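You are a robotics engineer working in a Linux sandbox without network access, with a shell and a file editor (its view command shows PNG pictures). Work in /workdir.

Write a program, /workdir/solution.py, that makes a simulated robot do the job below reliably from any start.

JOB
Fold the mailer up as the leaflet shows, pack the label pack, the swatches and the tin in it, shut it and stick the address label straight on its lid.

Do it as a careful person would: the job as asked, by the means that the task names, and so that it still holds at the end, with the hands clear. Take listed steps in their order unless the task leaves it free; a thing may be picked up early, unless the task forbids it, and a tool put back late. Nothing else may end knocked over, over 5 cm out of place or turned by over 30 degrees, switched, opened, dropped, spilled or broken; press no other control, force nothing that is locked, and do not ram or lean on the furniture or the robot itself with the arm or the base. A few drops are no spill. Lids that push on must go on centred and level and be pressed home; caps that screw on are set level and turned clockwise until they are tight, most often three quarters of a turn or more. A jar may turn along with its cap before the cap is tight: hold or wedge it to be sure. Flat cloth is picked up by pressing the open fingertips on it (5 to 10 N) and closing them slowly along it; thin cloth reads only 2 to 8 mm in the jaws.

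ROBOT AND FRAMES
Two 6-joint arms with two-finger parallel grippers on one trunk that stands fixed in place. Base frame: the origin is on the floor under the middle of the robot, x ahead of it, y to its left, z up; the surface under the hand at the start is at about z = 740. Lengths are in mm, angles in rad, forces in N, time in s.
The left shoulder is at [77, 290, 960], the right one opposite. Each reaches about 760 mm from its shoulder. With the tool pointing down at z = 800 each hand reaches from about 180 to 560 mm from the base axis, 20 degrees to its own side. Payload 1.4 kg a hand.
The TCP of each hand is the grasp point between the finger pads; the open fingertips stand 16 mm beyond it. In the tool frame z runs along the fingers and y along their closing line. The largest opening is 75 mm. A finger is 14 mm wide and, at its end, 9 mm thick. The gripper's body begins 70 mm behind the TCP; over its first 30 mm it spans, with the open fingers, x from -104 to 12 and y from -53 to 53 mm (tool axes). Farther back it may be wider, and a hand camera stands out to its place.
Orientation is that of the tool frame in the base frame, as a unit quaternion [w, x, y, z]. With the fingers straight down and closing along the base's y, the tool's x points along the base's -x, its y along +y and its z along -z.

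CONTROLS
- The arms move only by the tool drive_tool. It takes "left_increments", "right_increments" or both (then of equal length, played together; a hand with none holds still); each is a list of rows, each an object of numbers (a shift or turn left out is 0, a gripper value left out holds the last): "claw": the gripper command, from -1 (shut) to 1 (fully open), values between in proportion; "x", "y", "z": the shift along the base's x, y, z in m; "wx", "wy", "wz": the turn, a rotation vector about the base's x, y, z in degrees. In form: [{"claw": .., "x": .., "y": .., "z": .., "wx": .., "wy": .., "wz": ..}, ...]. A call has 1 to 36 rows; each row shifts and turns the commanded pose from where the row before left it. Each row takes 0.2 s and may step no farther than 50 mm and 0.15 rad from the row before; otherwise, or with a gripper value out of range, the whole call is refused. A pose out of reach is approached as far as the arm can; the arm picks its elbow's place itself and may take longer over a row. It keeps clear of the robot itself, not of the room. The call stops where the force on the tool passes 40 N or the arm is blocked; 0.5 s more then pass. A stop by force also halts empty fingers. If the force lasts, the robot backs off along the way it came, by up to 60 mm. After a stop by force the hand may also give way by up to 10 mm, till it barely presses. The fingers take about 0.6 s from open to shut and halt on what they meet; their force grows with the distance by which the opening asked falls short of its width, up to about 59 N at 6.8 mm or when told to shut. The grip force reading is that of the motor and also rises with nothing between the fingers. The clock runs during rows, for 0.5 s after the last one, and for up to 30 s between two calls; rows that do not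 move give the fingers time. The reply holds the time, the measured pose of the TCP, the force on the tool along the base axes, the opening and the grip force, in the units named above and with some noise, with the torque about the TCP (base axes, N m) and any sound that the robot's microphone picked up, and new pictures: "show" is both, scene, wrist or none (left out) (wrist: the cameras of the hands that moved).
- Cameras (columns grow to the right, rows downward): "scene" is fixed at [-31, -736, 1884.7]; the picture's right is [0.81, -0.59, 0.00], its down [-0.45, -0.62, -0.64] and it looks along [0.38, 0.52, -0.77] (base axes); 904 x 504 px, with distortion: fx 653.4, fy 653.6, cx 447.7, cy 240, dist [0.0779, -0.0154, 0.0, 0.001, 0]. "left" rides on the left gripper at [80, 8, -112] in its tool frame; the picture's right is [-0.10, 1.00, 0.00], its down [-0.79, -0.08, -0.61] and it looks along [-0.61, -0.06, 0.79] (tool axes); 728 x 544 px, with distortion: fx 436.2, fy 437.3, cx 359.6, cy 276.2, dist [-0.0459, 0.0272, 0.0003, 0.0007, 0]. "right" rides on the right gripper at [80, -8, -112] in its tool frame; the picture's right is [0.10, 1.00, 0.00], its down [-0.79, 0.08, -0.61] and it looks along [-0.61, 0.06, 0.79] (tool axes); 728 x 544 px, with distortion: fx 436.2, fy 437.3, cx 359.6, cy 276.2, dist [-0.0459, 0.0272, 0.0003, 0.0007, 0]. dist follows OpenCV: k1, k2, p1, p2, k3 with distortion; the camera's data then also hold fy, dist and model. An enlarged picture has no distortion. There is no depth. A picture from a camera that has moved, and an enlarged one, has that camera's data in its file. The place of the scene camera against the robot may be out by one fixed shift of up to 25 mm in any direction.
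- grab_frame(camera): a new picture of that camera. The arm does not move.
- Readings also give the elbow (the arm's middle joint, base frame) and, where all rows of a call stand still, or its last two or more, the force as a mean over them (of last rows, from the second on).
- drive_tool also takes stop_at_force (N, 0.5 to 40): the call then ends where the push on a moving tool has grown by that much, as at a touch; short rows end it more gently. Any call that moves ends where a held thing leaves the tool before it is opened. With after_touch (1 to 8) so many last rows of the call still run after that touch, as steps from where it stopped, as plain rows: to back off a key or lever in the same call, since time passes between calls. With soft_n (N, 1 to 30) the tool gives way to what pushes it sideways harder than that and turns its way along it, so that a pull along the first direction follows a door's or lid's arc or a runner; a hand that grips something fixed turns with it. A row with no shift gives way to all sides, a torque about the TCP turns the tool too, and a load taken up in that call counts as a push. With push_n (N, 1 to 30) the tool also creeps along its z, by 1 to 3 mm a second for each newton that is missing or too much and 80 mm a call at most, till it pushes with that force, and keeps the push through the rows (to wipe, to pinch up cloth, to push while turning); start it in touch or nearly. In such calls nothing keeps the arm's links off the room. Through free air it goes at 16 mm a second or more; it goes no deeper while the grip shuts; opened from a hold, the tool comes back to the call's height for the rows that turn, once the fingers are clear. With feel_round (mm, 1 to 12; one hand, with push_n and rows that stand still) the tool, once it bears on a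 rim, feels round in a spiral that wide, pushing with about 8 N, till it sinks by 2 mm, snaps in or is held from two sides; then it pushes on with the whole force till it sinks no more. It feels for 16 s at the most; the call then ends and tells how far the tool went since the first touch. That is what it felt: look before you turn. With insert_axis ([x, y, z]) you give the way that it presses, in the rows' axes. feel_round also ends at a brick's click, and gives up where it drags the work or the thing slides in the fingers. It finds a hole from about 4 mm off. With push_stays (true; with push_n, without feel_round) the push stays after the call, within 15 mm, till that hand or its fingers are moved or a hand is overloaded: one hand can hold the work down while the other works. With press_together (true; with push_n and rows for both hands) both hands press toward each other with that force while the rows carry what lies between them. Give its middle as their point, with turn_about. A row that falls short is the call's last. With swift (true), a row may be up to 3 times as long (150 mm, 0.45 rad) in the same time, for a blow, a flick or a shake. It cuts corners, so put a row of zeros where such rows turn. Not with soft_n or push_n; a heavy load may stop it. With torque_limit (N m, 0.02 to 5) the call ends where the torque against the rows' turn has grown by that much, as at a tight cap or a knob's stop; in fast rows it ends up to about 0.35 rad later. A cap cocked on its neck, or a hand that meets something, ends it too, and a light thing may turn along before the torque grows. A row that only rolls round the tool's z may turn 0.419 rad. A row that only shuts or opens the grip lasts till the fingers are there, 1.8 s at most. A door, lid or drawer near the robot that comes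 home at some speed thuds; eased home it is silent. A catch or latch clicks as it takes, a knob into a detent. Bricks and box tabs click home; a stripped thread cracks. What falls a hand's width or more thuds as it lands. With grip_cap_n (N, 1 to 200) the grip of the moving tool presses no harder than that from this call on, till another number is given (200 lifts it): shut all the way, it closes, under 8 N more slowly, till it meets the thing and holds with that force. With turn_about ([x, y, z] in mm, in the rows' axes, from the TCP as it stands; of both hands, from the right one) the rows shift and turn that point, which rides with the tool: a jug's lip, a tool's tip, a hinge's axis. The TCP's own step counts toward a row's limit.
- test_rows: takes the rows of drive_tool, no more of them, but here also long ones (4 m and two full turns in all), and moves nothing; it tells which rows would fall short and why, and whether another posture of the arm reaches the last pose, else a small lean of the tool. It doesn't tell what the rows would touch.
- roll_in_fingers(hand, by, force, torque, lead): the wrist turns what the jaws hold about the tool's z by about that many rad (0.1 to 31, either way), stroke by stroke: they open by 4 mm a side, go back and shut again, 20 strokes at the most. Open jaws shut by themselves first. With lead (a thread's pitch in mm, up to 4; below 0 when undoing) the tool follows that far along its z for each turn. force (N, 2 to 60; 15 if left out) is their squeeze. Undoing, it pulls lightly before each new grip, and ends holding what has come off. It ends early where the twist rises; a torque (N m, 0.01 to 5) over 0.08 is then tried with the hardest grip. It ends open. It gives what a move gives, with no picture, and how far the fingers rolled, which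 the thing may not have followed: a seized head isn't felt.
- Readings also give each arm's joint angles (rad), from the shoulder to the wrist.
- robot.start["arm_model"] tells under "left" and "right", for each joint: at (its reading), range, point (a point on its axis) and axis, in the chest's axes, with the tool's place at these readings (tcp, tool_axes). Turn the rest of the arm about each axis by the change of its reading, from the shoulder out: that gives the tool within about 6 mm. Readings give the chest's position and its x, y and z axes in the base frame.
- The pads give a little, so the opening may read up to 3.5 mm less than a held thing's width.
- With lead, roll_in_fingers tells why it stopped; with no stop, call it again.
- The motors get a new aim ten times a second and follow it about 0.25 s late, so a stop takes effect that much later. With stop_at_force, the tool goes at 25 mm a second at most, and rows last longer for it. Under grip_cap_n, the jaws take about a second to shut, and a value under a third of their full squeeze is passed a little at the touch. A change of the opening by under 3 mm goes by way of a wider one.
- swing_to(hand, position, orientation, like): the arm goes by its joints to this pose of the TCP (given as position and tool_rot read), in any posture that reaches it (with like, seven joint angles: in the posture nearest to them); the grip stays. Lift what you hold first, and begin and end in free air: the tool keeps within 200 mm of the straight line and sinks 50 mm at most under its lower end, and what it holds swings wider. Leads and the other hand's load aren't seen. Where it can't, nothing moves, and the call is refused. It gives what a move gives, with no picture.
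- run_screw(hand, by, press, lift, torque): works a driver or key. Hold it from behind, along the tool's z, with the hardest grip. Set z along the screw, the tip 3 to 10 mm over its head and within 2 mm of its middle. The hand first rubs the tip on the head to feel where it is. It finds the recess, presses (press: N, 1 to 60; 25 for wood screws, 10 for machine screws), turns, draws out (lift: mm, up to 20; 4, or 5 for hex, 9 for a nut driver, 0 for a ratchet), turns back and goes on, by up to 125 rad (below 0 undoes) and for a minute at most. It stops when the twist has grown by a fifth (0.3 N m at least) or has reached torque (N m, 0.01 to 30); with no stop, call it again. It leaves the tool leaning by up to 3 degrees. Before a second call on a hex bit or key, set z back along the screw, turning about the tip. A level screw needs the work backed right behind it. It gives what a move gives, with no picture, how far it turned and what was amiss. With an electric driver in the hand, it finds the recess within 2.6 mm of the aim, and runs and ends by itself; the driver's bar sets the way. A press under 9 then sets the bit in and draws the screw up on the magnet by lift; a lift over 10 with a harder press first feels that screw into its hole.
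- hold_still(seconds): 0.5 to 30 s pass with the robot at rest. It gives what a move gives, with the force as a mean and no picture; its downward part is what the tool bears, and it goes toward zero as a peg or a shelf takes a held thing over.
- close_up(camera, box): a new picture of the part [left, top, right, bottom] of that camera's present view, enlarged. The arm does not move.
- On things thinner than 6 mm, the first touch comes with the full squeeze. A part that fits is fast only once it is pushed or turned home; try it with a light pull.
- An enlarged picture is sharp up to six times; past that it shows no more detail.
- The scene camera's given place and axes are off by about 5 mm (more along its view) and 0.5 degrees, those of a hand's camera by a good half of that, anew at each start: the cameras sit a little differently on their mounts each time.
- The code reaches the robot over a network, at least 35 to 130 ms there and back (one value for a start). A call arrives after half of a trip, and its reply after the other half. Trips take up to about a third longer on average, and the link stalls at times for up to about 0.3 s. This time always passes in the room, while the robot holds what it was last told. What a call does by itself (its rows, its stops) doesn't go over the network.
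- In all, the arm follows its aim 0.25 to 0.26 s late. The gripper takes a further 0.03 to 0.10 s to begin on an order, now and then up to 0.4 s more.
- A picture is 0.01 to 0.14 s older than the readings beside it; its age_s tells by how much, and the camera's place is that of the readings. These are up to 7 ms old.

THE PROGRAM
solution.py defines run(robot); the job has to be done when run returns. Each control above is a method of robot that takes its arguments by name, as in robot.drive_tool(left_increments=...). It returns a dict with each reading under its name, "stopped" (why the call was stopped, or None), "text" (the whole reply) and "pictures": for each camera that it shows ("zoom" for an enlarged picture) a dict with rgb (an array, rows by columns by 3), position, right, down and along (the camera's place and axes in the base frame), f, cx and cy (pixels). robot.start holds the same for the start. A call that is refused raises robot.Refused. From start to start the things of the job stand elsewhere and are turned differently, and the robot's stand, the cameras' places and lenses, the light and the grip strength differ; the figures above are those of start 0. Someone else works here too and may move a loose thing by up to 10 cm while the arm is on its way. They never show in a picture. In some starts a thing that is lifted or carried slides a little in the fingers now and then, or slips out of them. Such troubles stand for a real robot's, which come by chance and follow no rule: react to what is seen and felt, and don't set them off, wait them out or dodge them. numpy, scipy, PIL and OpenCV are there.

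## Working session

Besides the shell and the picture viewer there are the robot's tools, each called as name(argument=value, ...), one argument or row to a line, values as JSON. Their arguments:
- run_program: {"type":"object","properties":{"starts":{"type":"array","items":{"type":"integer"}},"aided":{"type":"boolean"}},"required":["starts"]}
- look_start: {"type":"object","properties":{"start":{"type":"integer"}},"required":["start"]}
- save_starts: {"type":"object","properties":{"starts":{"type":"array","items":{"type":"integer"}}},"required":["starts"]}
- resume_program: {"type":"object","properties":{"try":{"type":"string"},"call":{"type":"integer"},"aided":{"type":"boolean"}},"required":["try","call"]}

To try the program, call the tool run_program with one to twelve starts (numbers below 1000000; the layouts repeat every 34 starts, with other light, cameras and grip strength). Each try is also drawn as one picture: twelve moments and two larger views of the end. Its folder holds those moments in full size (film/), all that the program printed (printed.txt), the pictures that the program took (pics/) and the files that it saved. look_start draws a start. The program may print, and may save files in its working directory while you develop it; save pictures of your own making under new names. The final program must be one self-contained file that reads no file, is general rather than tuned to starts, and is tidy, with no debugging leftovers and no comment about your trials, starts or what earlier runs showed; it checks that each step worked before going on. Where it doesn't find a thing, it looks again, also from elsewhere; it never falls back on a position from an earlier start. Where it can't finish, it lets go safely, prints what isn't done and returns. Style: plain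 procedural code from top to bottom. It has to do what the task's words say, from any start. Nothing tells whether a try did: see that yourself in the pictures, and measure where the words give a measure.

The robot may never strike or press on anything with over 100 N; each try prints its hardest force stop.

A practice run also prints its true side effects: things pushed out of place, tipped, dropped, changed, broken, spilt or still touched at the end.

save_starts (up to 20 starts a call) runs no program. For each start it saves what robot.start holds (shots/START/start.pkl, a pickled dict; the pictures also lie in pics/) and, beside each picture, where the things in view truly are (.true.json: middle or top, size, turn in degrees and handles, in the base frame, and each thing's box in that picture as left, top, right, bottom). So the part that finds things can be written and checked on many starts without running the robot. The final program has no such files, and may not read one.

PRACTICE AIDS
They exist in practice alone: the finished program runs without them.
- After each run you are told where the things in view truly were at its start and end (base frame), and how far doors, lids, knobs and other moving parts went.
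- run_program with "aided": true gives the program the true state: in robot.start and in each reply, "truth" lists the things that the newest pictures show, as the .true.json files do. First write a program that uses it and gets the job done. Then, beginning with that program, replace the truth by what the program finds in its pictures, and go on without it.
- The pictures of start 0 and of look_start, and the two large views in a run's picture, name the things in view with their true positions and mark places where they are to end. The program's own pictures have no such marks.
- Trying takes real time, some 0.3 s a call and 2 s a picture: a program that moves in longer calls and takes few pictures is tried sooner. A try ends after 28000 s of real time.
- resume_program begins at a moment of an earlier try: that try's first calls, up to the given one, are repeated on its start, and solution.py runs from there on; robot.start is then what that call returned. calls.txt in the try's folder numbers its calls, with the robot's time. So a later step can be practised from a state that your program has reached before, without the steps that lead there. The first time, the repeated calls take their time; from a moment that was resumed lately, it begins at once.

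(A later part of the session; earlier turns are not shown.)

```bash
cd /workdir; cat src/a_core.py src/b_card.py
```

```text
import re
from types import SimpleNamespace

import cv2
import numpy as np
from scipy.optimize import least_squares
from scipy.spatial.transform import Rotation

# Lengths are in mm and forces in N. Angles given by hand are in degrees.
TABLE = 740.0
CARD = 3.0
HANDS = ("left", "right")
X, Y, Z = np.eye(3)


class Trouble(Exception):
    """A step that cannot be finished."""


class Stopped(Trouble):
    """A move that the robot broke off."""


# ---------------------------------------------------------------- geometry

def rotation(vector):
    return cv2.Rodrigues(np.asarray(vector, float))[0]


def rotation_vector(matrix):
    return Rotation.from_matrix(matrix).as_rotvec()


def frame(matrix=np.eye(3), point=(0, 0, 0)):
    result = np.eye(4)
    result[:3, :3] = matrix
    result[:3, 3] = point
    return result


def shift(x=0.0, y=0.0, z=0.0):
    return frame(point=(x, y, z))


def turn(axis, degrees, point=(0, 0, 0)):
    matrix = rotation(unit(axis) * np.radians(degrees))
    return frame(matrix, np.asarray(point, float) - matrix @ point)


def flat(x, y, yaw, z=TABLE):
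    return shift(x, y, z) @ turn(Z, yaw)


def yaw_of(pose):
    return np.degrees(np.arctan2(pose[1, 0], pose[0, 0]))


def wrap(degrees):
    return (degrees + 180) % 360 - 180


def unit(vector):
    return np.asarray(vector, float) / np.linalg.norm(vector)


def inverse(pose):
    return frame(pose[:3, :3].T, -pose[:3, :3].T @ pose[:3, 3])


def carry(pose, points):
    return np.asarray(points, float) @ pose[:3, :3].T + pose[:3, 3]


def difference(goal, pose):
    return np.r_[goal[:3, 3] - pose[:3, 3], rotation_vector(goal[:3, :3] @ pose[:3, :3].T)]


def between(first, second, part):
    step = difference(second, first) * part
    return frame(rotation(step[3:]) @ first[:3, :3], first[:3, 3] + step[:3])


# ---------------------------------------------------------------- arms

JOINTS = [0, 1, 3, 4, 5, 6]
TIP = 16.0
STIFFNESS = np.array([80, 80, 80, 10, 10, 10.0])
PLAY = np.array([3.5, 2.0, 1.3, 3.0, 4.2, 4.0]) / 1000
FRICTION = np.array([[5, 26, 17, 22, 15, 18], [5, 22, 16, 22, 15, 18]]) / 1000
SAG = np.array([0, 0.6, 4.0, 4.5, 6.0, 0]) / 1000
ERROR_SPREAD = np.array([0.02, 0.02, 0.025, 0.035, 0.035, 0.06] + [0.008, 0.016, 0.008] + [4.0] * 3
                        + [0.005] * 3 + [3.0] * 3 + [0.0025] * 3 + [0.005] * 3)


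def make_arm(start, name):
    model = start["arm_model"][name]
    chest = np.array([0, 0, round(start["chest position"][2])])
    axes = np.array(model["axis"])[JOINTS]
    arm = SimpleNamespace(
        name=name, side=1 if name == "left" else -1,
        zero=np.array(model["at"])[JOINTS], limits=np.array(model["range"])[JOINTS],
        points=np.array(model["point"])[JOINTS] + chest,
        axes=axes / np.linalg.norm(axes, axis=1)[:, None],
        tool=frame(Rotation.from_matrix(np.array(model["tool_axes"]).T).as_matrix(),
                   np.array(model["tcp"]) + chest),
        error=np.zeros(len(ERROR_SPREAD)), lag=np.zeros(6), friction=FRICTION.copy(), opening=75.0,
        push=np.zeros(3), touch=TIP * Z, resting=0)
    arm.joints = arm.zero.copy()
    arm.lens = inverse(read_pose(start, name)) @ camera_pose(start["pictures"][name])
    return arm


def read_pose(reply, name):
    w, x, y, z = reply[name + "_tool_rot"]
    return frame(Rotation.from_quat([x, y, z, w]).as_matrix(), reply[name + "_position"])


def chain(arm, joints):
    """The tool's pose by the robot's own model, with each joint's axis and a point on it."""
    matrix, offset = np.eye(3), np.zeros(3)
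    axes, points = np.empty((6, 3)), np.empty((6, 3))
    for i in range(6):
        axes[i], points[i] = matrix @ arm.axes[i], matrix @ arm.points[i] + offset
        matrix = matrix @ rotation(arm.axes[i] * (joints[i] - arm.zero[i]))
        offset = points[i] - matrix @ arm.points[i]
    return frame(matrix, offset) @ arm.tool, axes, points


def jacobian(pose, axes, points):
    return np.vstack([np.cross(axes, pose[:3, 3] - points).T, axes.T])


def weight_torques(pose, axes, points):
    middles = np.array([points[0], (points[1] + points[2]) / 2, (points[2] + points[3]) / 2,
                        points[4], points[4], (2 * points[5] + pose[:3, 3]) / 3])
    weights = np.array([0, 1.3, 1.0, 0.8, 0, 0.8]) * 9.8e-3
    levers = (np.cumsum((middles * weights[:, None])[::-1], 0)[::-1]
              - points * np.cumsum(weights[::-1])[::-1, None])
    return axes[:, 1] * levers[:, 0] - axes[:, 0] * levers[:, 1]


def true_pose(arm, joints, lag, error=None):
    """Where the tool really is: the motors' angles with offsets, play and sag, on a leaning base."""
    error = arm.error if error is None else error
    bent = joints + error[:6] - (PLAY + error[18:]) * lag + SAG * weight_torques(*chain(arm, joints))
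    lean = rotation(error[6:9])
    return frame(lean, arm.points[0] - lean @ arm.points[0] + error[9:12]) @ chain(arm, bent)[0]


def solve(arm, goal, seed, lag=None):
    """Joint angles for a pose (by the true model if lag is given) and how far they fall short."""
    scale = np.array([1, 1, 1, 200, 200, 200.0])
    joints = np.array(seed, float)
    for _ in range(40):
        links = chain(arm, joints)
        miss = difference(goal, links[0] if lag is None else true_pose(arm, joints, lag)) * scale
        if np.abs(miss).max() < 0.05:
            break
        slope = jacobian(*links) * scale[:, None]
        step = np.linalg.solve(slope.T @ slope + 9 * np.eye(6), slope.T @ miss)
        joints = np.clip(joints + step * min(1, 0.4 / (np.abs(step).max() + 1e-9)), *arm.limits.T)
    return joints, np.linalg.norm(miss)


def take_readings(job, reply):
    job.reply = reply
    for arm in job.arms:
        if arm.name + "_position" in reply:
            before = arm.joints
            arm.joints = solve(arm, read_pose(reply, arm.name),
                               np.array(reply[arm.name + "_joint angles"])[JOINTS])[0]
            arm.moved = arm.joints - before
            arm.width = reply[arm.name + "_width"]
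            arm.force = np.array(reply[arm.name + "_wrist_force"])
            arm.pose = true_pose(arm, arm.joints, arm.lag)


def reset_command(job, arm):
    """Set the arm's commanded pose to where it stands, so that the command is known."""
    pose = chain(arm, arm.joints)[0]
    x, y, z, w = Rotation.from_matrix(pose[:3, :3]).as_quat()
    arm.command = arm.joints.copy()
    take_readings(job, job.robot.swing_to(hand=arm.name, position=pose[:3, 3].tolist(),
                                          orientation=[float(w), float(x), float(y), float(z)]))


def take_over(job, arm, reset=True):
    if reset:
        reset_command(job, arm)
    arm.aim, arm.goal, arm.push, arm.touch = arm.command.copy(), arm.pose, np.zeros(3), TIP * Z


def point(pose, opening=None, push=None, speed=None):
    """A waypoint: the tool's pose, the opening, the force to press with and the speed to it."""
    return SimpleNamespace(pose=pose, opening=opening, push=push, speed=speed)


def plan_steps(arms, paths, speed):
    """Cut the arms' paths into rows of equal number: (pose, opening, push) for each."""
    states = [(arm.goal, arm.opening, arm.push) for arm in arms]
    steps = [[] for _ in arms]
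    for stage in range(max(len(path) for path in paths)):
        goals, count = [], 1
        for (pose, opening, push), path in zip(states, paths):
            way = path[stage] if stage < len(path) else point(pose, push=push)
            way = way if isinstance(way, SimpleNamespace) else point(way)
            goal = (way.pose, opening if way.opening is None else way.opening,
                    np.zeros(3) if way.push is None else np.asarray(way.push, float))
            gap = difference(goal[0], pose)
            length = max(np.linalg.norm(gap[:3]), 260 * np.linalg.norm(gap[3:]))
            count = max(count, int(np.ceil(length / (0.2 * (way.speed or speed)) - 0.05)))
            goals.append(goal)
        for rows, state, goal in zip(steps, states, goals):
            for part in np.arange(1, count + 1) / count:
                rows.append((between(state[0], goal[0], part), goal[1], state[2] + (goal[2] - state[2]) * part))
        states = goals
    return steps


def joint_commands(arm, steps):
    """Commands that lead each joint by its friction, and by the torque for the wanted push."""
    commands = []
    for pose, opening, push in steps:
        joints, short = solve(arm, pose, arm.aim, arm.lag)
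        if short > 6:
            raise Trouble(f"the {arm.name} hand cannot reach {np.round(pose[:3, 3])}")
        arm.lag = np.clip(arm.lag + (joints - arm.aim) / 0.003, -1, 1)
        arm.aim = solve(arm, pose, joints, arm.lag)[0]
        arm.resting = arm.resting + 1 if np.allclose(pose, arm.goal) and not push.any() else 0
        arm.goal, arm.opening, arm.push = pose, opening, push
        commands.append((np.clip(arm.aim + lead_of(arm) * (0.3 if arm.resting else 1), *arm.limits.T), opening))
    return commands


def lead_of(arm):
    pose, axes, points = chain(arm, arm.aim)
    torque = np.cross(axes, carry(pose, arm.touch) - points) @ arm.push / 1000
    return arm.lag * np.where(arm.lag > 0, arm.friction[1], arm.friction[0]) + torque / STIFFNESS


def rows_for(arms, stages):
    """Rows of drive_tool for each arm, and for each row the stage that it belongs to."""
    rows, owners = [[] for _ in arms], []
    starts = [chain(arm, arm.command)[0] for arm in arms]
    for number, stage in enumerate(stages):
        ends = [chain(arm, joints)[0] for arm, (joints, _) in zip(arms, stage)]
        gaps = [difference(end, start) for end, start in zip(ends, starts)]
        count = int(max(max(np.linalg.norm(gap[:3]) / 49, np.linalg.norm(gap[3:]) / 0.148) for gap in gaps)) + 1
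        if len(owners) + count > 36:
            break
        for own, gap, (_, opening) in zip(rows, gaps, stage):
            values = np.r_[gap[:3] / 1000, np.degrees(gap[3:])] / count
            row = dict(zip(("x", "y", "z", "wx", "wy", "wz"), values.tolist()))
            own += [dict(row, claw=float(np.clip(opening / 37.5 - 1, -1, 1)))] * count
        owners += [number] * count
        starts = ends
    return rows, owners


def send(job, arms, commands, **options):
    """Play joint commands. Card that is being folded may lose touch with the jaws, which breaks
    a call off; the move then goes on from there. A stop makes both arms drop their commands."""
    stages = list(zip(*commands))
    while stages:
        rows, owners = rows_for(arms, stages)
        reply = job.robot.drive_tool(**{arm.name + "_increments": own for arm, own in zip(arms, rows)}, **options)
        take_readings(job, reply)
        job.clicks += reply["text"].count("click")
        if not reply["stopped"] and "out of reach" not in reply["text"]:
            for arm, (joints, _) in zip(arms, stages[owners[-1]]):
                arm.command = joints
            stages = stages[owners[-1] + 1:]
            continue
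        idle = [arm for arm in job.arms if all(arm is not busy for busy in arms)]
        held = [(arm.command, arm.opening) for arm in idle]
        lost = re.search(r"row (\d+).*held thing left", reply["stopped"] or "")
        for arm in job.arms:
            reset_command(job, arm)
        if not lost:
            for arm in arms:
                take_over(job, arm, reset=False)
            if idle and idle[0].push.any() and np.linalg.norm(idle[0].force) < 30:
                send(job, idle, [held])
            elif idle:
                take_over(job, idle[0], reset=False)
            raise Stopped("the arm was stopped: " + (reply["stopped"] or "it could not go on"))
        stages = [(*stage, *held) for stage in stages[owners[int(lost.group(1)) - 1]:]]
        arms = [*arms, *idle]


def move(job, *pairs, speed=120, within=None, **options):
    """Move arms along their paths together: move(job, arm, path, other arm, its path)."""
    arms = pairs[0::2]
    paths = [path if isinstance(path, list) else [path] for path in pairs[1::2]]
    steps = plan_steps(arms, paths, speed)
    send(job, arms, [joint_commands(arm, own) for arm, own in zip(arms, steps)], **options)
    for _ in range(4 if within else 0):
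        off = [arm for arm in arms if not arm.push.any() and np.linalg.norm(arm.force) < 7
               and np.linalg.norm(carry(arm.goal, TIP * Z) - carry(arm.pose, TIP * Z)) > within]
        if not off:
            break
        send(job, off, [[(trim(arm), arm.opening)] for arm in off])


def trim(arm):
    """A command that takes up what the joints still lack."""
    lack = arm.aim - arm.joints
    needed = np.abs(lack) > np.array([0.0012, 0.0012, 0.0015, 0.0025, 0.003, 0.006])
    onward = np.sign(lack) * arm.lag > 0.9
    band = np.where(lack > 0, arm.friction[1], arm.friction[0])
    command = np.where(onward, arm.command + lack, arm.aim + np.sign(lack) * band * 0.8)
    arm.lag = np.where(needed, np.sign(lack), arm.lag)
    arm.aim = solve(arm, arm.goal, arm.aim, arm.lag)[0]
    return np.clip(np.where(needed, command, 0.8 * arm.command + 0.2 * arm.joints), *arm.limits.T)


def swing(job, *pairs, speed=0.55):
    """Move arms by their joints through free air: swing(job, arm, pose, other arm, its pose)."""
    arms, goals = pairs[0::2], pairs[1::2]
    ends = [solve(arm, goal, posture(arm, goal), arm.lag)[0] for arm, goal in zip(arms, goals)]
    count = max(int(np.abs(end - arm.aim).max() / (0.2 * speed)) + 1 for arm, end in zip(arms, ends))
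    paths = [[true_pose(arm, arm.aim + (end - arm.aim) * k / count, arm.lag) for k in range(1, count)] + [goal]
             for arm, end, goal in zip(arms, ends, goals)]
    move(job, *(item for pair in zip(arms, paths) for item in pair), speed=400)


def posture(arm, goal):
    """A plain elbow-up posture to begin the search for a far pose from."""
    wrist = carry(goal, [-44, 0, -167]) - arm.points[0]
    heading = np.arctan2(wrist[1], wrist[0])
    roll = wrap(np.degrees(np.arctan2(-goal[0, 1], goal[1, 1]) - heading))
    return np.array([-arm.side * heading, 0.6, 1.5, 1.0, 1.57, np.radians(np.clip(roll, -110, 110)) * arm.side])


def hand(place, heading=0.0, lean=(0, 0, 0), grip=(0, 0, TIP)):
    """The tool's pose with its point `grip` at `place`. The fingers point down, the camera looks
    toward `heading`, and then the hand leans toward the direction of `lean` by its length in degrees."""
    pose = turn(Z, heading) @ frame(np.diag([-1.0, 1, -1]))
    if np.any(lean):
        pose = turn(np.cross(Z, lean), np.linalg.norm(lean)) @ pose
    return shift(*place) @ pose @ shift(*-np.asarray(grip, float))


# ---------------------------------------------------------------- the mailer

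def mirrored(half):
    return half + [(-x, y) for x, y in half[::-1]]


def make_panels():
    """Each panel's parent, the way it points when flat, its crease's distance and its outline.
    The mailer's x runs along its long side and its y toward the lid."""
    panels = {
        "base": (None, Y, 0, mirrored([(98.3, -59), (98.3, 59)])),
        "front": ("base", -Y, 59, mirrored([(0.1, -110.8), (5, -112.2), (9, -116.2), (11, -121.6),
                                            (95, -121.6), (95, -59)])),
        "back": ("base", Y, 59, mirrored([(95, 59), (95, 122)])),
        "lid": ("back", Y, 122, mirrored([(87.3, 122), (87.3, 236.4)])),
        "tuck": ("lid", Y, 236.4, mirrored([(82.2, 236.4), (82.2, 271.3), (80.5, 278.3), (75.5, 286.3),
                                            (68, 290.8), (60, 292.6)]))}
    ear = [(95, 62.2), (145.4, 62.2), (149.3, 66), (149.3, 103.7), (124.6, 117.5), (95, 119.8)]
    wing = [(87.3, 124.6), (95, 125.6), (104, 129.6), (114, 136.7), (122, 146.2), (132, 159.3),
            (140.4, 172.6), (140.4, 210.6), (87.3, 229.4)]
    inner = [(168.1, -55.8), (228.2, -53), (228.2, -42), (231, -40), (231, -22), (228.2, -20)]
    for side in (-1, 1):
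        for name, parent, crease, outline in (
                ("front ear", "front", 95, [(x, -y) for x, y in ear[::-1]]),
                ("back ear", "back", 95, ear),
                ("wing", "lid", 87.3, wing),
                ("outer", "base", 98.3, [(98.3, -59), (103, -60.2), (161.3, -60.2), (161.3, 60.2),
                                         (103, 60.2), (98.3, 59)]),
                ("top", ("outer", side), 161.3, [(161.3, -56), (168.1, -55.8), (168.1, 55.8), (161.3, 56)]),
                ("inner", ("top", side), 168.1, inner + [(x, -y) for x, y in inner[::-1]])):
            panels[name, side] = (parent, side * X, crease, [(side * x, y) for x, y in outline[::side]])
    return {name: SimpleNamespace(parent=parent, out=out, crease=crease, outline=np.array(outline, float))
            for name, (parent, out, crease, outline) in panels.items()}


PANELS = make_panels()
MIDDLE = 25 * Y


def fold_of(name, angle):
    panel = PANELS[name]
    return turn((panel.out[1], -panel.out[0], 0), angle, panel.out * panel.crease + Z * CARD / 2)


def panel_pose(name, angles):
    """How a panel has moved from where it lay in the flat blank, for these angles of the creases."""
    if name == "base":
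        return np.eye(4)
    return panel_pose(PANELS[name].parent, angles) @ fold_of(name, angles.get(name, 0))


def course(start, goal, bulge=0.0, count=7):
    """The mailer's poses while it turns about its middle, which goes round by `bulge` toward the robot."""
    first, last = carry(start, MIDDLE), carry(goal, MIDDLE)
    turn_by = wrap(yaw_of(goal) - yaw_of(start))
    return [flat(*(first + (last - first) * part - bulge * np.sin(np.pi * part) * X)[:2],
                 yaw_of(start) + turn_by * part) @ shift(*-MIDDLE) for part in np.linspace(0, 1, count)]
```

```bash
cd /workdir; cat src/b_vis.py src/b_wthings.py
```

```text
# ---------------------------------------------------------------- pictures

CUBE = np.array([(x, y, z) for x in (-0.5, 0.5) for y in (-0.5, 0.5) for z in (-0.5, 0.5)])


def camera_pose(picture):
    axes = np.array([picture["right"], picture["down"], picture["along"]]).T
    return frame(Rotation.from_matrix(axes).as_matrix(), picture["position"])


def project(picture, camera, points):
    local = (points - camera[:3, 3]) @ camera[:3, :3]
    depth = np.maximum(local[..., 2], 1e-3)
    x, y = np.clip(local[..., 0] / depth, -3, 3), np.clip(local[..., 1] / depth, -3, 3)
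    if "dist" in picture:
        k1, k2, p1, p2, k3 = picture["dist"]
        r = np.minimum(x * x + y * y, 1.5)
        gain = 1 + k1 * r + k2 * r ** 2 + k3 * r ** 3
        x, y = (x * gain + 2 * p1 * x * y + p2 * (r + 2 * x * x),
                y * gain + p1 * (r + 2 * y * y) + 2 * p2 * x * y)
    return np.stack([picture["f"] * x + picture["cx"],
                     picture.get("fy", picture["f"]) * y + picture["cy"]], -1)


def sample(image, pixels, outside=np.nan):
    pixels = pixels.astype(np.float32)
    return cv2.remap(image, pixels[..., 0], pixels[..., 1], cv2.INTER_LINEAR,
                     borderMode=cv2.BORDER_CONSTANT, borderValue=(outside,) * 3)


def yellowness(rgb):
    rgb = rgb.astype(np.float32)
    return np.minimum(rgb[..., 0], rgb[..., 1] * 1.15) - rgb[..., 2]


def gripper_blocks(opening):
    """Convex blocks that hold the fingers and the plate that carries them, in the tool's frame."""
    finger = [(7, 16, 3), (-7, 16, 3), (7, -12, 8.5), (-32, -12, 8.5), (7, -35, 15), (-52, -35, 15)]
    root = [(7, -35, 15), (-52, -35, 15), (7, -64, 23), (-104, -55, 23), (-104, -64, 23)]
    blocks = [np.array([(x, side * (opening / 2 + t), z) for x, z, thick in part for t in (0, thick)])
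              for side in (-1, 1) for part in (finger, root)]
    half = max(47, opening / 2 + 23)
    return blocks + [np.array([(x, y, z) for x in (-104, 10) for y in (-half, half) for z in (-58, -90)])]


def paint_hull(mask, pixels):
    cv2.fillConvexPoly(mask, cv2.convexHull(np.round(pixels).astype(np.int32)), 1)


def grown(mask, margin):
    return cv2.dilate(mask.astype(np.uint8), np.ones((2 * margin + 1,) * 2, np.uint8)) > 0


def arms_in_picture(job, picture, camera):
    """The part of a hand's picture that the grippers and the arms may cover."""
    mask = np.zeros(picture["rgb"].shape[:2], np.uint8)
    for arm in job.arms:
        joints = chain(arm, arm.joints)[2]
        wrist, lens, roll = carry(arm.pose, [(-44, 0, -167), (82, 0, -120), (-44, 0, -110)])
        links = [(joints[1], joints[2], 55), (joints[2], joints[3], 55), (joints[3], wrist, 55),
                 (wrist, wrist, 90), (wrist, roll, 38), (roll, lens, 24)]
        for first, second, radius in links if np.linalg.norm(lens - camera[:3, 3]) > 30 else []:
            for place in np.linspace(first, second, 9):
                ball = place + radius * 1.15 * np.vstack([np.eye(3), -np.eye(3), CUBE * 1.15])
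                if carry(inverse(camera), ball)[:, 2].min() > 5:
                    paint_hull(mask, project(picture, camera, ball))
        for block in gripper_blocks(arm.width):
            if carry(inverse(camera) @ arm.pose, block)[:, 2].max() > 5:
                paint_hull(mask, project(picture, camera, carry(arm.pose, block)))
    return grown(mask, 7)


def lens_of(arm, error=None):
    error = arm.error if error is None else error
    return frame(rotation(error[12:15]), error[15:18]) @ arm.lens


def camera_of(view):
    return true_pose(view.arm, view.joints, view.lag) @ lens_of(view.arm)


def hand_view(job, arm):
    picture = job.robot.grab_frame(camera=arm.name)["pictures"][arm.name]
    arm.joints = solve(arm, camera_pose(picture) @ inverse(arm.lens), arm.joints)[0]
    arm.pose = true_pose(arm, arm.joints, arm.lag)
    view = SimpleNamespace(picture=picture, arm=arm, joints=arm.joints, lag=arm.lag, tints=tints(picture["rgb"]))
    view.camera = camera_of(view)
    view.hidden = arms_in_picture(job, picture, view.camera)
    return view


def look(job, *arms):
    """Views from these hands, once they have come to rest."""
    take_readings(job, job.robot.hold_still(seconds=0.8))
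    return [hand_view(job, arm) for arm in arms]


def tints(rgb):
    """How much each pixel is of a colour, whatever the exposure."""
    red, green, blue = cv2.GaussianBlur(rgb.astype(np.float32), (0, 0), 0.7).transpose(2, 0, 1)
    return {"warm": (np.minimum(red, 1.15 * green) - blue) / (red + 25), "orange": (red - green) / (red + 25),
            "blue": (blue - green) / (blue + 25), "green": (green - np.maximum(red, blue)) / (green + 25),
            "peach": (red - green) / (np.abs(red - blue) + 12) * (red > blue + 20),
            "white": np.minimum(np.minimum(red, green), blue) / 255}


def floor_plan(step):
    """Points of the table's plane in front of the robot; rows run along x and columns along y."""
    x, y = np.meshgrid(np.arange(0, 900, step), np.arange(-700, 700, step), indexing="ij")
    return np.stack([x, y, np.full(x.shape, TABLE)], -1)


def plan_cell(points, step):
    return np.round((np.asarray(points)[..., 1::-1] + (700, 0)) / step).astype(np.int32)


def from_above(view, image, step):
    """An image of a view laid on the table's plane, with NaN where the view doesn't show the plane."""
    rays = floor_plan(step) - view.camera[:3, 3]
    image = np.where(view.hidden, np.nan, image).astype(np.float32)
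    result = sample(image, project(view.picture, view.camera, floor_plan(step)))
    length = np.linalg.norm(rays, axis=-1)
    result[(rays @ view.camera[:3, 2] < 0.6 * length) | (rays[..., 2] > -0.3 * length)] = np.nan
    return result


# ---------------------------------------------------------------- the blank

# Half of the outline. The mailer's x runs along its long side, its y toward the lid.
HALF_OUTLINE = [
    (0, -110.8), (5, -112.2), (9, -116.2), (11, -121.6), (95, -121.6), (95, -119.8), (124.6, -117.5),
    (149.3, -103.7), (149.3, -66), (145.4, -62.2), (95.5, -62.2), (95.5, -59), (98.3, -59), (103, -60.2),
    (161.3, -60.2), (161.3, -56), (168, -55.8), (228.2, -53), (228.2, -42), (231, -40), (231, -22),
    (228.2, -20), (228.2, 20), (231, 22), (231, 40), (228.2, 42), (228.2, 53), (168, 55.8), (161.3, 56),
    (161.3, 60.2), (103, 60.2), (98.3, 59), (95.5, 59), (95.5, 62.2), (145.4, 62.2), (149.3, 66),
    (149.3, 103.7), (124.6, 117.5), (95, 119.8), (95, 121.8), (87.3, 121.8), (87.3, 124.6), (95, 125.6),
    (104, 129.6), (114, 136.7), (122, 146.2), (132, 159.3), (140.4, 172.6), (140.4, 210.6), (87.3, 229.4),
    (87.3, 236.2), (82.2, 236.2), (82.2, 271.3), (80.5, 278.3), (75.5, 286.3), (68, 290.8), (60, 292.6)]
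OUTLINE = np.array(HALF_OUTLINE + [(-x, y) for x, y in HALF_OUTLINE[:0:-1]], float)
SLOTS = [np.array([(x - 2.3, y - 12.3), (x - 2.3, y + 12.3), (x + 2.3, y + 12.3), (x + 2.3, y - 12.3)])
         for x in (-91.3, 91.3) for y in (-30.9, 30.9)]


def edge_points(polygons, height, step=4):
    points, directions = [], []
    for polygon in polygons:
        for a, b in zip(polygon, np.roll(polygon, -1, 0)):
            length = np.linalg.norm(b - a)
            if length > 7:
                for t in np.linspace(2.5 / length, 1 - 2.5 / length, max(1, int(length / step))):
                    points.append([*(a + (b - a) * t), height])
                    directions.append([*((b - a) / length), 0])
    return np.array(points), np.array(directions)


BLANK_EDGE = edge_points([OUTLINE] + SLOTS, CARD)


def find_edges(view, score, camera, points, directions, reach, least=25):
    """For model points on an edge, the nearby place in the picture where the score drops across it."""
    pixels = project(view.picture, camera, points)
    along = project(view.picture, camera, points + directions * 0.5) - pixels
    along /= np.linalg.norm(along, axis=1)[:, None] + 1e-9
    normals = np.c_[-along[:, 1], along[:, 0]]
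    offsets = np.arange(-reach - 1, reach + 1.01, 0.5)
    values = sample(score, pixels[:, None] + normals[:, None] * offsets[None, :, None])
    drops, offsets = np.nan_to_num(values[:, :-4] - values[:, 4:]), offsets[2:-2]
    best = np.argmax(np.minimum(drops, 1.8 * least) * (1 - 0.5 * np.abs(offsets) / reach) + drops * 0.05, 1)
    weights = (np.abs(offsets - offsets[best][:, None]) <= 2.1) * np.maximum(drops, 0) ** 2
    found = pixels + normals * ((weights * offsets).sum(1) / (weights.sum(1) + 1e-9))[:, None]
    visible = np.isfinite(values[:, values.shape[1] // 2])
    return found, normals, visible & (drops[np.arange(len(best)), best] > least), visible


def card_score(view):
    score = cv2.GaussianBlur(yellowness(view.picture["rgb"]), (0, 0), 0.7)
    score[view.hidden] = np.nan
    return score


def see_blank(view, blank, reaches=(40, 30, 20, 12, 8, 5, 3, 3)):
    """Fit the flat blank's outline in one picture. Gives the camera's pose in the blank's frame,
    the weight of that fit, and the share of the outline in view that was found."""
    points, directions = BLANK_EDGE
    score, camera = card_score(view), inverse(blank) @ view.camera
    sizes = np.array([0.1] * 3 + [1e-4] * 3)

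    def nudged(change):
        return camera @ frame(rotation(change[3:]), change[:3])

    for reach in reaches:
        found, normals, good, visible = find_edges(view, score, camera, points, directions, reach)
        if good.sum() < 40:
            return camera, np.zeros((6, 6)), 0.0
        for _ in range(3):
            pixels = project(view.picture, camera, points[good])
            miss = ((found[good] - pixels) * normals[good]).sum(1)
            slope = np.stack([((project(view.picture, nudged(change), points[good]) - pixels)
                               * normals[good]).sum(1) for change in np.diag(sizes)], 1) / sizes
            trust = 1 / (1 + (5 * miss / reach) ** 2)
            weight = slope.T @ (slope * trust[:, None])
            damping = np.diag([1e-2] * 3 + [1e3] * 3) * reach
            camera = nudged(np.linalg.solve(weight + damping, slope.T @ (trust * miss)))
    return camera, weight, (np.abs(miss) < 1).sum() / visible.sum()


def note_blank(job, view):
    """Keep a hand's view of the blank for the calibration."""
    camera, weight, share = see_blank(view, job.box)
    if share < 0.5:
        return False
    spread = np.linalg.inv(weight + 1e-6 * np.eye(6)) + np.diag([0.5] * 3 + [0.002] * 3) ** 2
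    job.sightings.append(SimpleNamespace(arm=view.arm, joints=view.joints, lag=view.lag, camera=camera,
                                         root=np.linalg.cholesky(np.linalg.inv(spread)).T,
                                         placing=len(job.placings) - 1))
    return True


def search_blank(views, step=6):
    """Where the blank's shape best covers the card that these views show."""
    plans = np.array([from_above(view, np.sign(view.tints["warm"] - 0.22), step) for view in views])
    plan = np.nansum(plans, 0) / np.maximum(np.isfinite(plans).sum(0), 1)
    plan = np.pad(plan.astype(np.float32), 50)
    found = []
    for yaw in range(0, 360, 3):
        shape = np.zeros((101, 101), np.float32)
        corners = carry(turn(Z, yaw), np.c_[OUTLINE, np.zeros(len(OUTLINE))])[:, 1::-1] / step + 50
        cv2.fillPoly(shape, [np.round(corners * 16).astype(np.int32)], 1, shift=4)
        _, cover, _, (column, row) = cv2.minMaxLoc(cv2.matchTemplate(plan, shape, cv2.TM_CCORR))
        found.append((cover, *floor_plan(step)[row, column, :2], yaw))
    return flat(*max(found)[1:])


def learn_arms(job, views):
    """Find the blank in these views and fit the arms' errors to them."""
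    job.sightings, job.placings = [], []
    for arm in job.arms:
        fits = [(view, search_blank([view])) for view in views
                if view.arm is arm and (view.tints["warm"] > 0.22).mean() > 0.08 and view.camera[2, 3] > 1000]
        fits = [(see_blank(view, blank), view, blank) for view, blank in fits]
        if not fits:
            return False
        _, view, job.box = max(fits, key=lambda fit: fit[0][2] * np.sqrt(fit[0][1][0, 0]))
        job.placings = job.placings or [np.array([*job.box[:2, 3], yaw_of(job.box)])]
        if not note_blank(job, view):
            return False
    for _ in range(3):
        misfit = calibrate(job)
        job.sightings = []
        for view in views:
            view.camera = camera_of(view)
            note_blank(job, view)
    misfit = calibrate(job)
    for view in views:
        view.camera = camera_of(view)
    return misfit < 2.5 and all(sum(seen.arm is arm for seen in job.sightings) >= 5 for arm in job.arms)


def calibrate(job):
    """Fit both arms' errors and the blank's places to all sightings so far. Gives the misfit."""
    count = 2 * len(ERROR_SPREAD)

    def miss_of(seen, values):
        error = values[:count].reshape(2, -1)[HANDS.index(seen.arm.name)] * ERROR_SPREAD
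        model = true_pose(seen.arm, seen.joints, seen.lag, error) @ lens_of(seen.arm, error)
        gap = inverse(flat(*values[count:].reshape(-1, 3)[seen.placing]) @ seen.camera) @ model
        return seen.root @ np.r_[gap[:3, 3], rotation_vector(gap[:3, :3])]

    values = np.r_[np.ravel([arm.error / ERROR_SPREAD for arm in job.arms]), np.ravel(job.placings)]
    for _ in range(3):
        weight = np.diag(np.r_[np.ones(count), np.full(len(values) - count, 1e-4)])
        pull, misses = np.r_[-values[:count], np.zeros(len(values) - count)], []
        for seen in job.sightings:
            own = np.r_[HANDS.index(seen.arm.name) * count // 2 + np.arange(count // 2),
                        count + 3 * seen.placing + np.arange(3)]
            miss = miss_of(seen, values)
            slope = np.stack([miss_of(seen, values + nudge) - miss for nudge in np.eye(len(values))[own] / 100], 1) * 100
            misses.append(np.sqrt(np.mean(miss ** 2)))
            trust = min(1, 3 / misses[-1])
            weight[np.ix_(own, own)] += trust * slope.T @ slope
            pull[own] -= trust * slope.T @ miss
        values = values + np.linalg.solve(weight, pull)
    job.placings = list(values[count:].reshape(-1, 3))
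    job.box = flat(*job.placings[-1])
    for arm, error in zip(job.arms, values[:count].reshape(2, -1)):
        arm.error = error * ERROR_SPREAD
        arm.pose = true_pose(arm, arm.joints, arm.lag)
        arm.goal = true_pose(arm, arm.aim, arm.lag)
    return np.median(misses)
# ---------------------------------------------------------------- the loose things

LABEL_SIZE = (60.0, 105.0, 0.0)
LABEL_HEIGHT = 815.0
RING = np.array([(np.cos(angle), np.sin(angle)) for angle in np.radians(np.arange(0, 360, 10))])
THINGS = {
    "label pack": SimpleNamespace(
        corners=(CUBE + Z / 2) * (80, 45, 16), width=45, height=TABLE,
        levels=[("warm", 0.25), ("orange", 0.12)] + [("peach", level) for level in (0.14, 0.2, 0.26, 0.32, 0.38, 0.45)]),
    "swatches": SimpleNamespace(
        corners=(CUBE + Z / 2) * (75, 42, 17), width=42, height=TABLE, levels=[("blue", 0.2), ("blue", 0.32)]),
    "tin": SimpleNamespace(
        corners=np.array([(*spoke * 24.5, z) for spoke in RING for z in (0, 17)]), width=49, height=TABLE,
        levels=[("green", 0.05), ("green", 0.12)]),
    "address label": SimpleNamespace(
        corners=CUBE * LABEL_SIZE, width=0, height=LABEL_HEIGHT,
        levels=[("white", level) for level in (0.45, 0.55, 0.65, 0.75, 0.85, 0.93)])}


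def point_on_plane(view, pixel, height):
    picture, camera = view.picture, view.camera
    ray = camera[:3, :3] @ [(pixel[0] - picture["cx"]) / picture["f"], (pixel[1] - picture["cy"]) / picture["f"], 1]
    return camera[:3, 3] + ray * (height - camera[2, 3]) / min(ray[2], -0.05)


def patches(view, levels, hidden):
    """The rims of the patches of a colour, and which of their points lie in plain view."""
    cut_off = grown(np.pad(hidden[1:-1, 1:-1], 1, constant_values=True), 3)
    for tint, level in levels:
        mask = ((view.tints[tint] > level) & ~hidden).astype(np.uint8)
        if tint == "white":
            mask = cv2.morphologyEx(mask, cv2.MORPH_CLOSE, np.ones((5, 5), np.uint8))
            mask = cv2.morphologyEx(mask, cv2.MORPH_OPEN, cv2.getStructuringElement(cv2.MORPH_ELLIPSE, (9, 9)))
        for rim in cv2.findContours(mask, cv2.RETR_EXTERNAL, cv2.CHAIN_APPROX_NONE)[0]:
            if len(rim) > 70:
                yield rim[:, 0], ~cut_off[rim[:, 0, 1], rim[:, 0, 0]]


def fit_thing(view, corners, height, rim, plain):
    """Fit a convex thing that lies level to a patch. Gives its pose and a measure of doubt in mm."""
    middle = point_on_plane(view, rim.mean(0), height + corners[:, 2].mean())
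    scale = np.linalg.norm(middle - view.camera[:3, 3]) / view.picture["f"]
    usable = plain[np.argmax(rim @ RING.T, 0)]
    extents = (rim @ RING.T).max(0) + 0.5

    def outline(values):
        return project(view.picture, view.camera, carry(flat(*values, height), corners))

    def misses(values):
        return ((outline(values) @ RING.T).max(0) - extents)[usable] * scale

    areas = [cv2.contourArea(cv2.convexHull(points.astype(np.float32))) for points in (rim, outline([*middle[:2], 0]))]
    if usable.mean() < 0.6 or not 0.55 < areas[0] / areas[1] < 1.5:
        return None, np.inf
    guess = min(([*middle[:2], yaw] for yaw in range(0, 180, 15)), key=lambda values: np.abs(misses(values)).sum())
    fit = least_squares(misses, guess, loss="soft_l1", max_nfev=15)
    return flat(*fit.x, height), np.sqrt(np.mean(fit.fun ** 2)) + 4 * (1 - usable.mean()) + scale


def mailer_in_picture(job, view):
    mask = np.zeros(view.hidden.shape, np.uint8)
    for name, panel in PANELS.items():
        corners = np.array([(x, y, z) for x, y in panel.outline for z in (0, CARD)])
        paint_hull(mask, project(view.picture, view.camera, carry(job.box @ panel_pose(name, job.angles), corners)))
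    return grown(mask, 3)


def find_thing(job, views, name, near=(450, 0), within=650, height=None, doubt=4.5):
    """The pose of a loose thing, or None. With a height it is looked for on the mailer, else beside it."""
    thing, found = THINGS[name], [(doubt, None)]
    for view in views:
        hidden = view.hidden | mailer_in_picture(job, view) if height is None else view.hidden
        for rim, plain in patches(view, thing.levels, hidden):
            place = point_on_plane(view, rim.mean(0), height or thing.height)
            if np.linalg.norm(place[:2] - np.asarray(near)[:2]) < within and place[0] < 790:
                found.append(fit_thing(view, thing.corners, height or thing.height, rim, plain)[::-1])
    return min(found, key=lambda fit: fit[0])[1]


# ---------------------------------------------------------------- the room on the table

STEP = 4


def map_table(job, views):
    """Which cells of the floor plan show the table's colour or the card, and where its front edge is."""
    blank = np.zeros(floor_plan(STEP).shape[:2], np.uint8)
    cv2.fillPoly(blank, [plan_cell(carry(job.box, np.c_[OUTLINE, np.zeros(len(OUTLINE))]), STEP)], 1)
    around = grown(blank, 12) & ~grown(blank, 3)
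    votes, floor = np.zeros((2, *blank.shape)), np.zeros((2, *blank.shape))
    for arm in job.arms:
        own = [view for view in views if view.arm is arm]
        colours = np.array([[from_above(view, view.tints[tint], STEP) for tint in ("orange", "blue")] for view in own])
        usual = np.nanmedian(colours[:, :, around], axis=(0, 2))
        change = colours - usual[:, None, None]
        votes += [(np.linalg.norm(change, axis=1) < 0.07).sum(0), np.isfinite(change[:, 0]).sum(0)]
        floor += [(change[:, 1] > 0.15).sum(0), np.isfinite(change[:, 0]).sum(0)]
    table = cv2.medianBlur(((votes[0] > 0.3 * votes[1]) | grown(blank, 2)).astype(np.uint8), 5)
    middle = slice(*plan_cell([(0, -300), (0, 300)], STEP)[:, 0])
    rows = floor[0, :, middle].sum(1) - votes[0, :, middle].sum(1)
    return table, max(150, STEP * int(np.argmax(np.cumsum(rows[:450 // STEP])) + 1))
```

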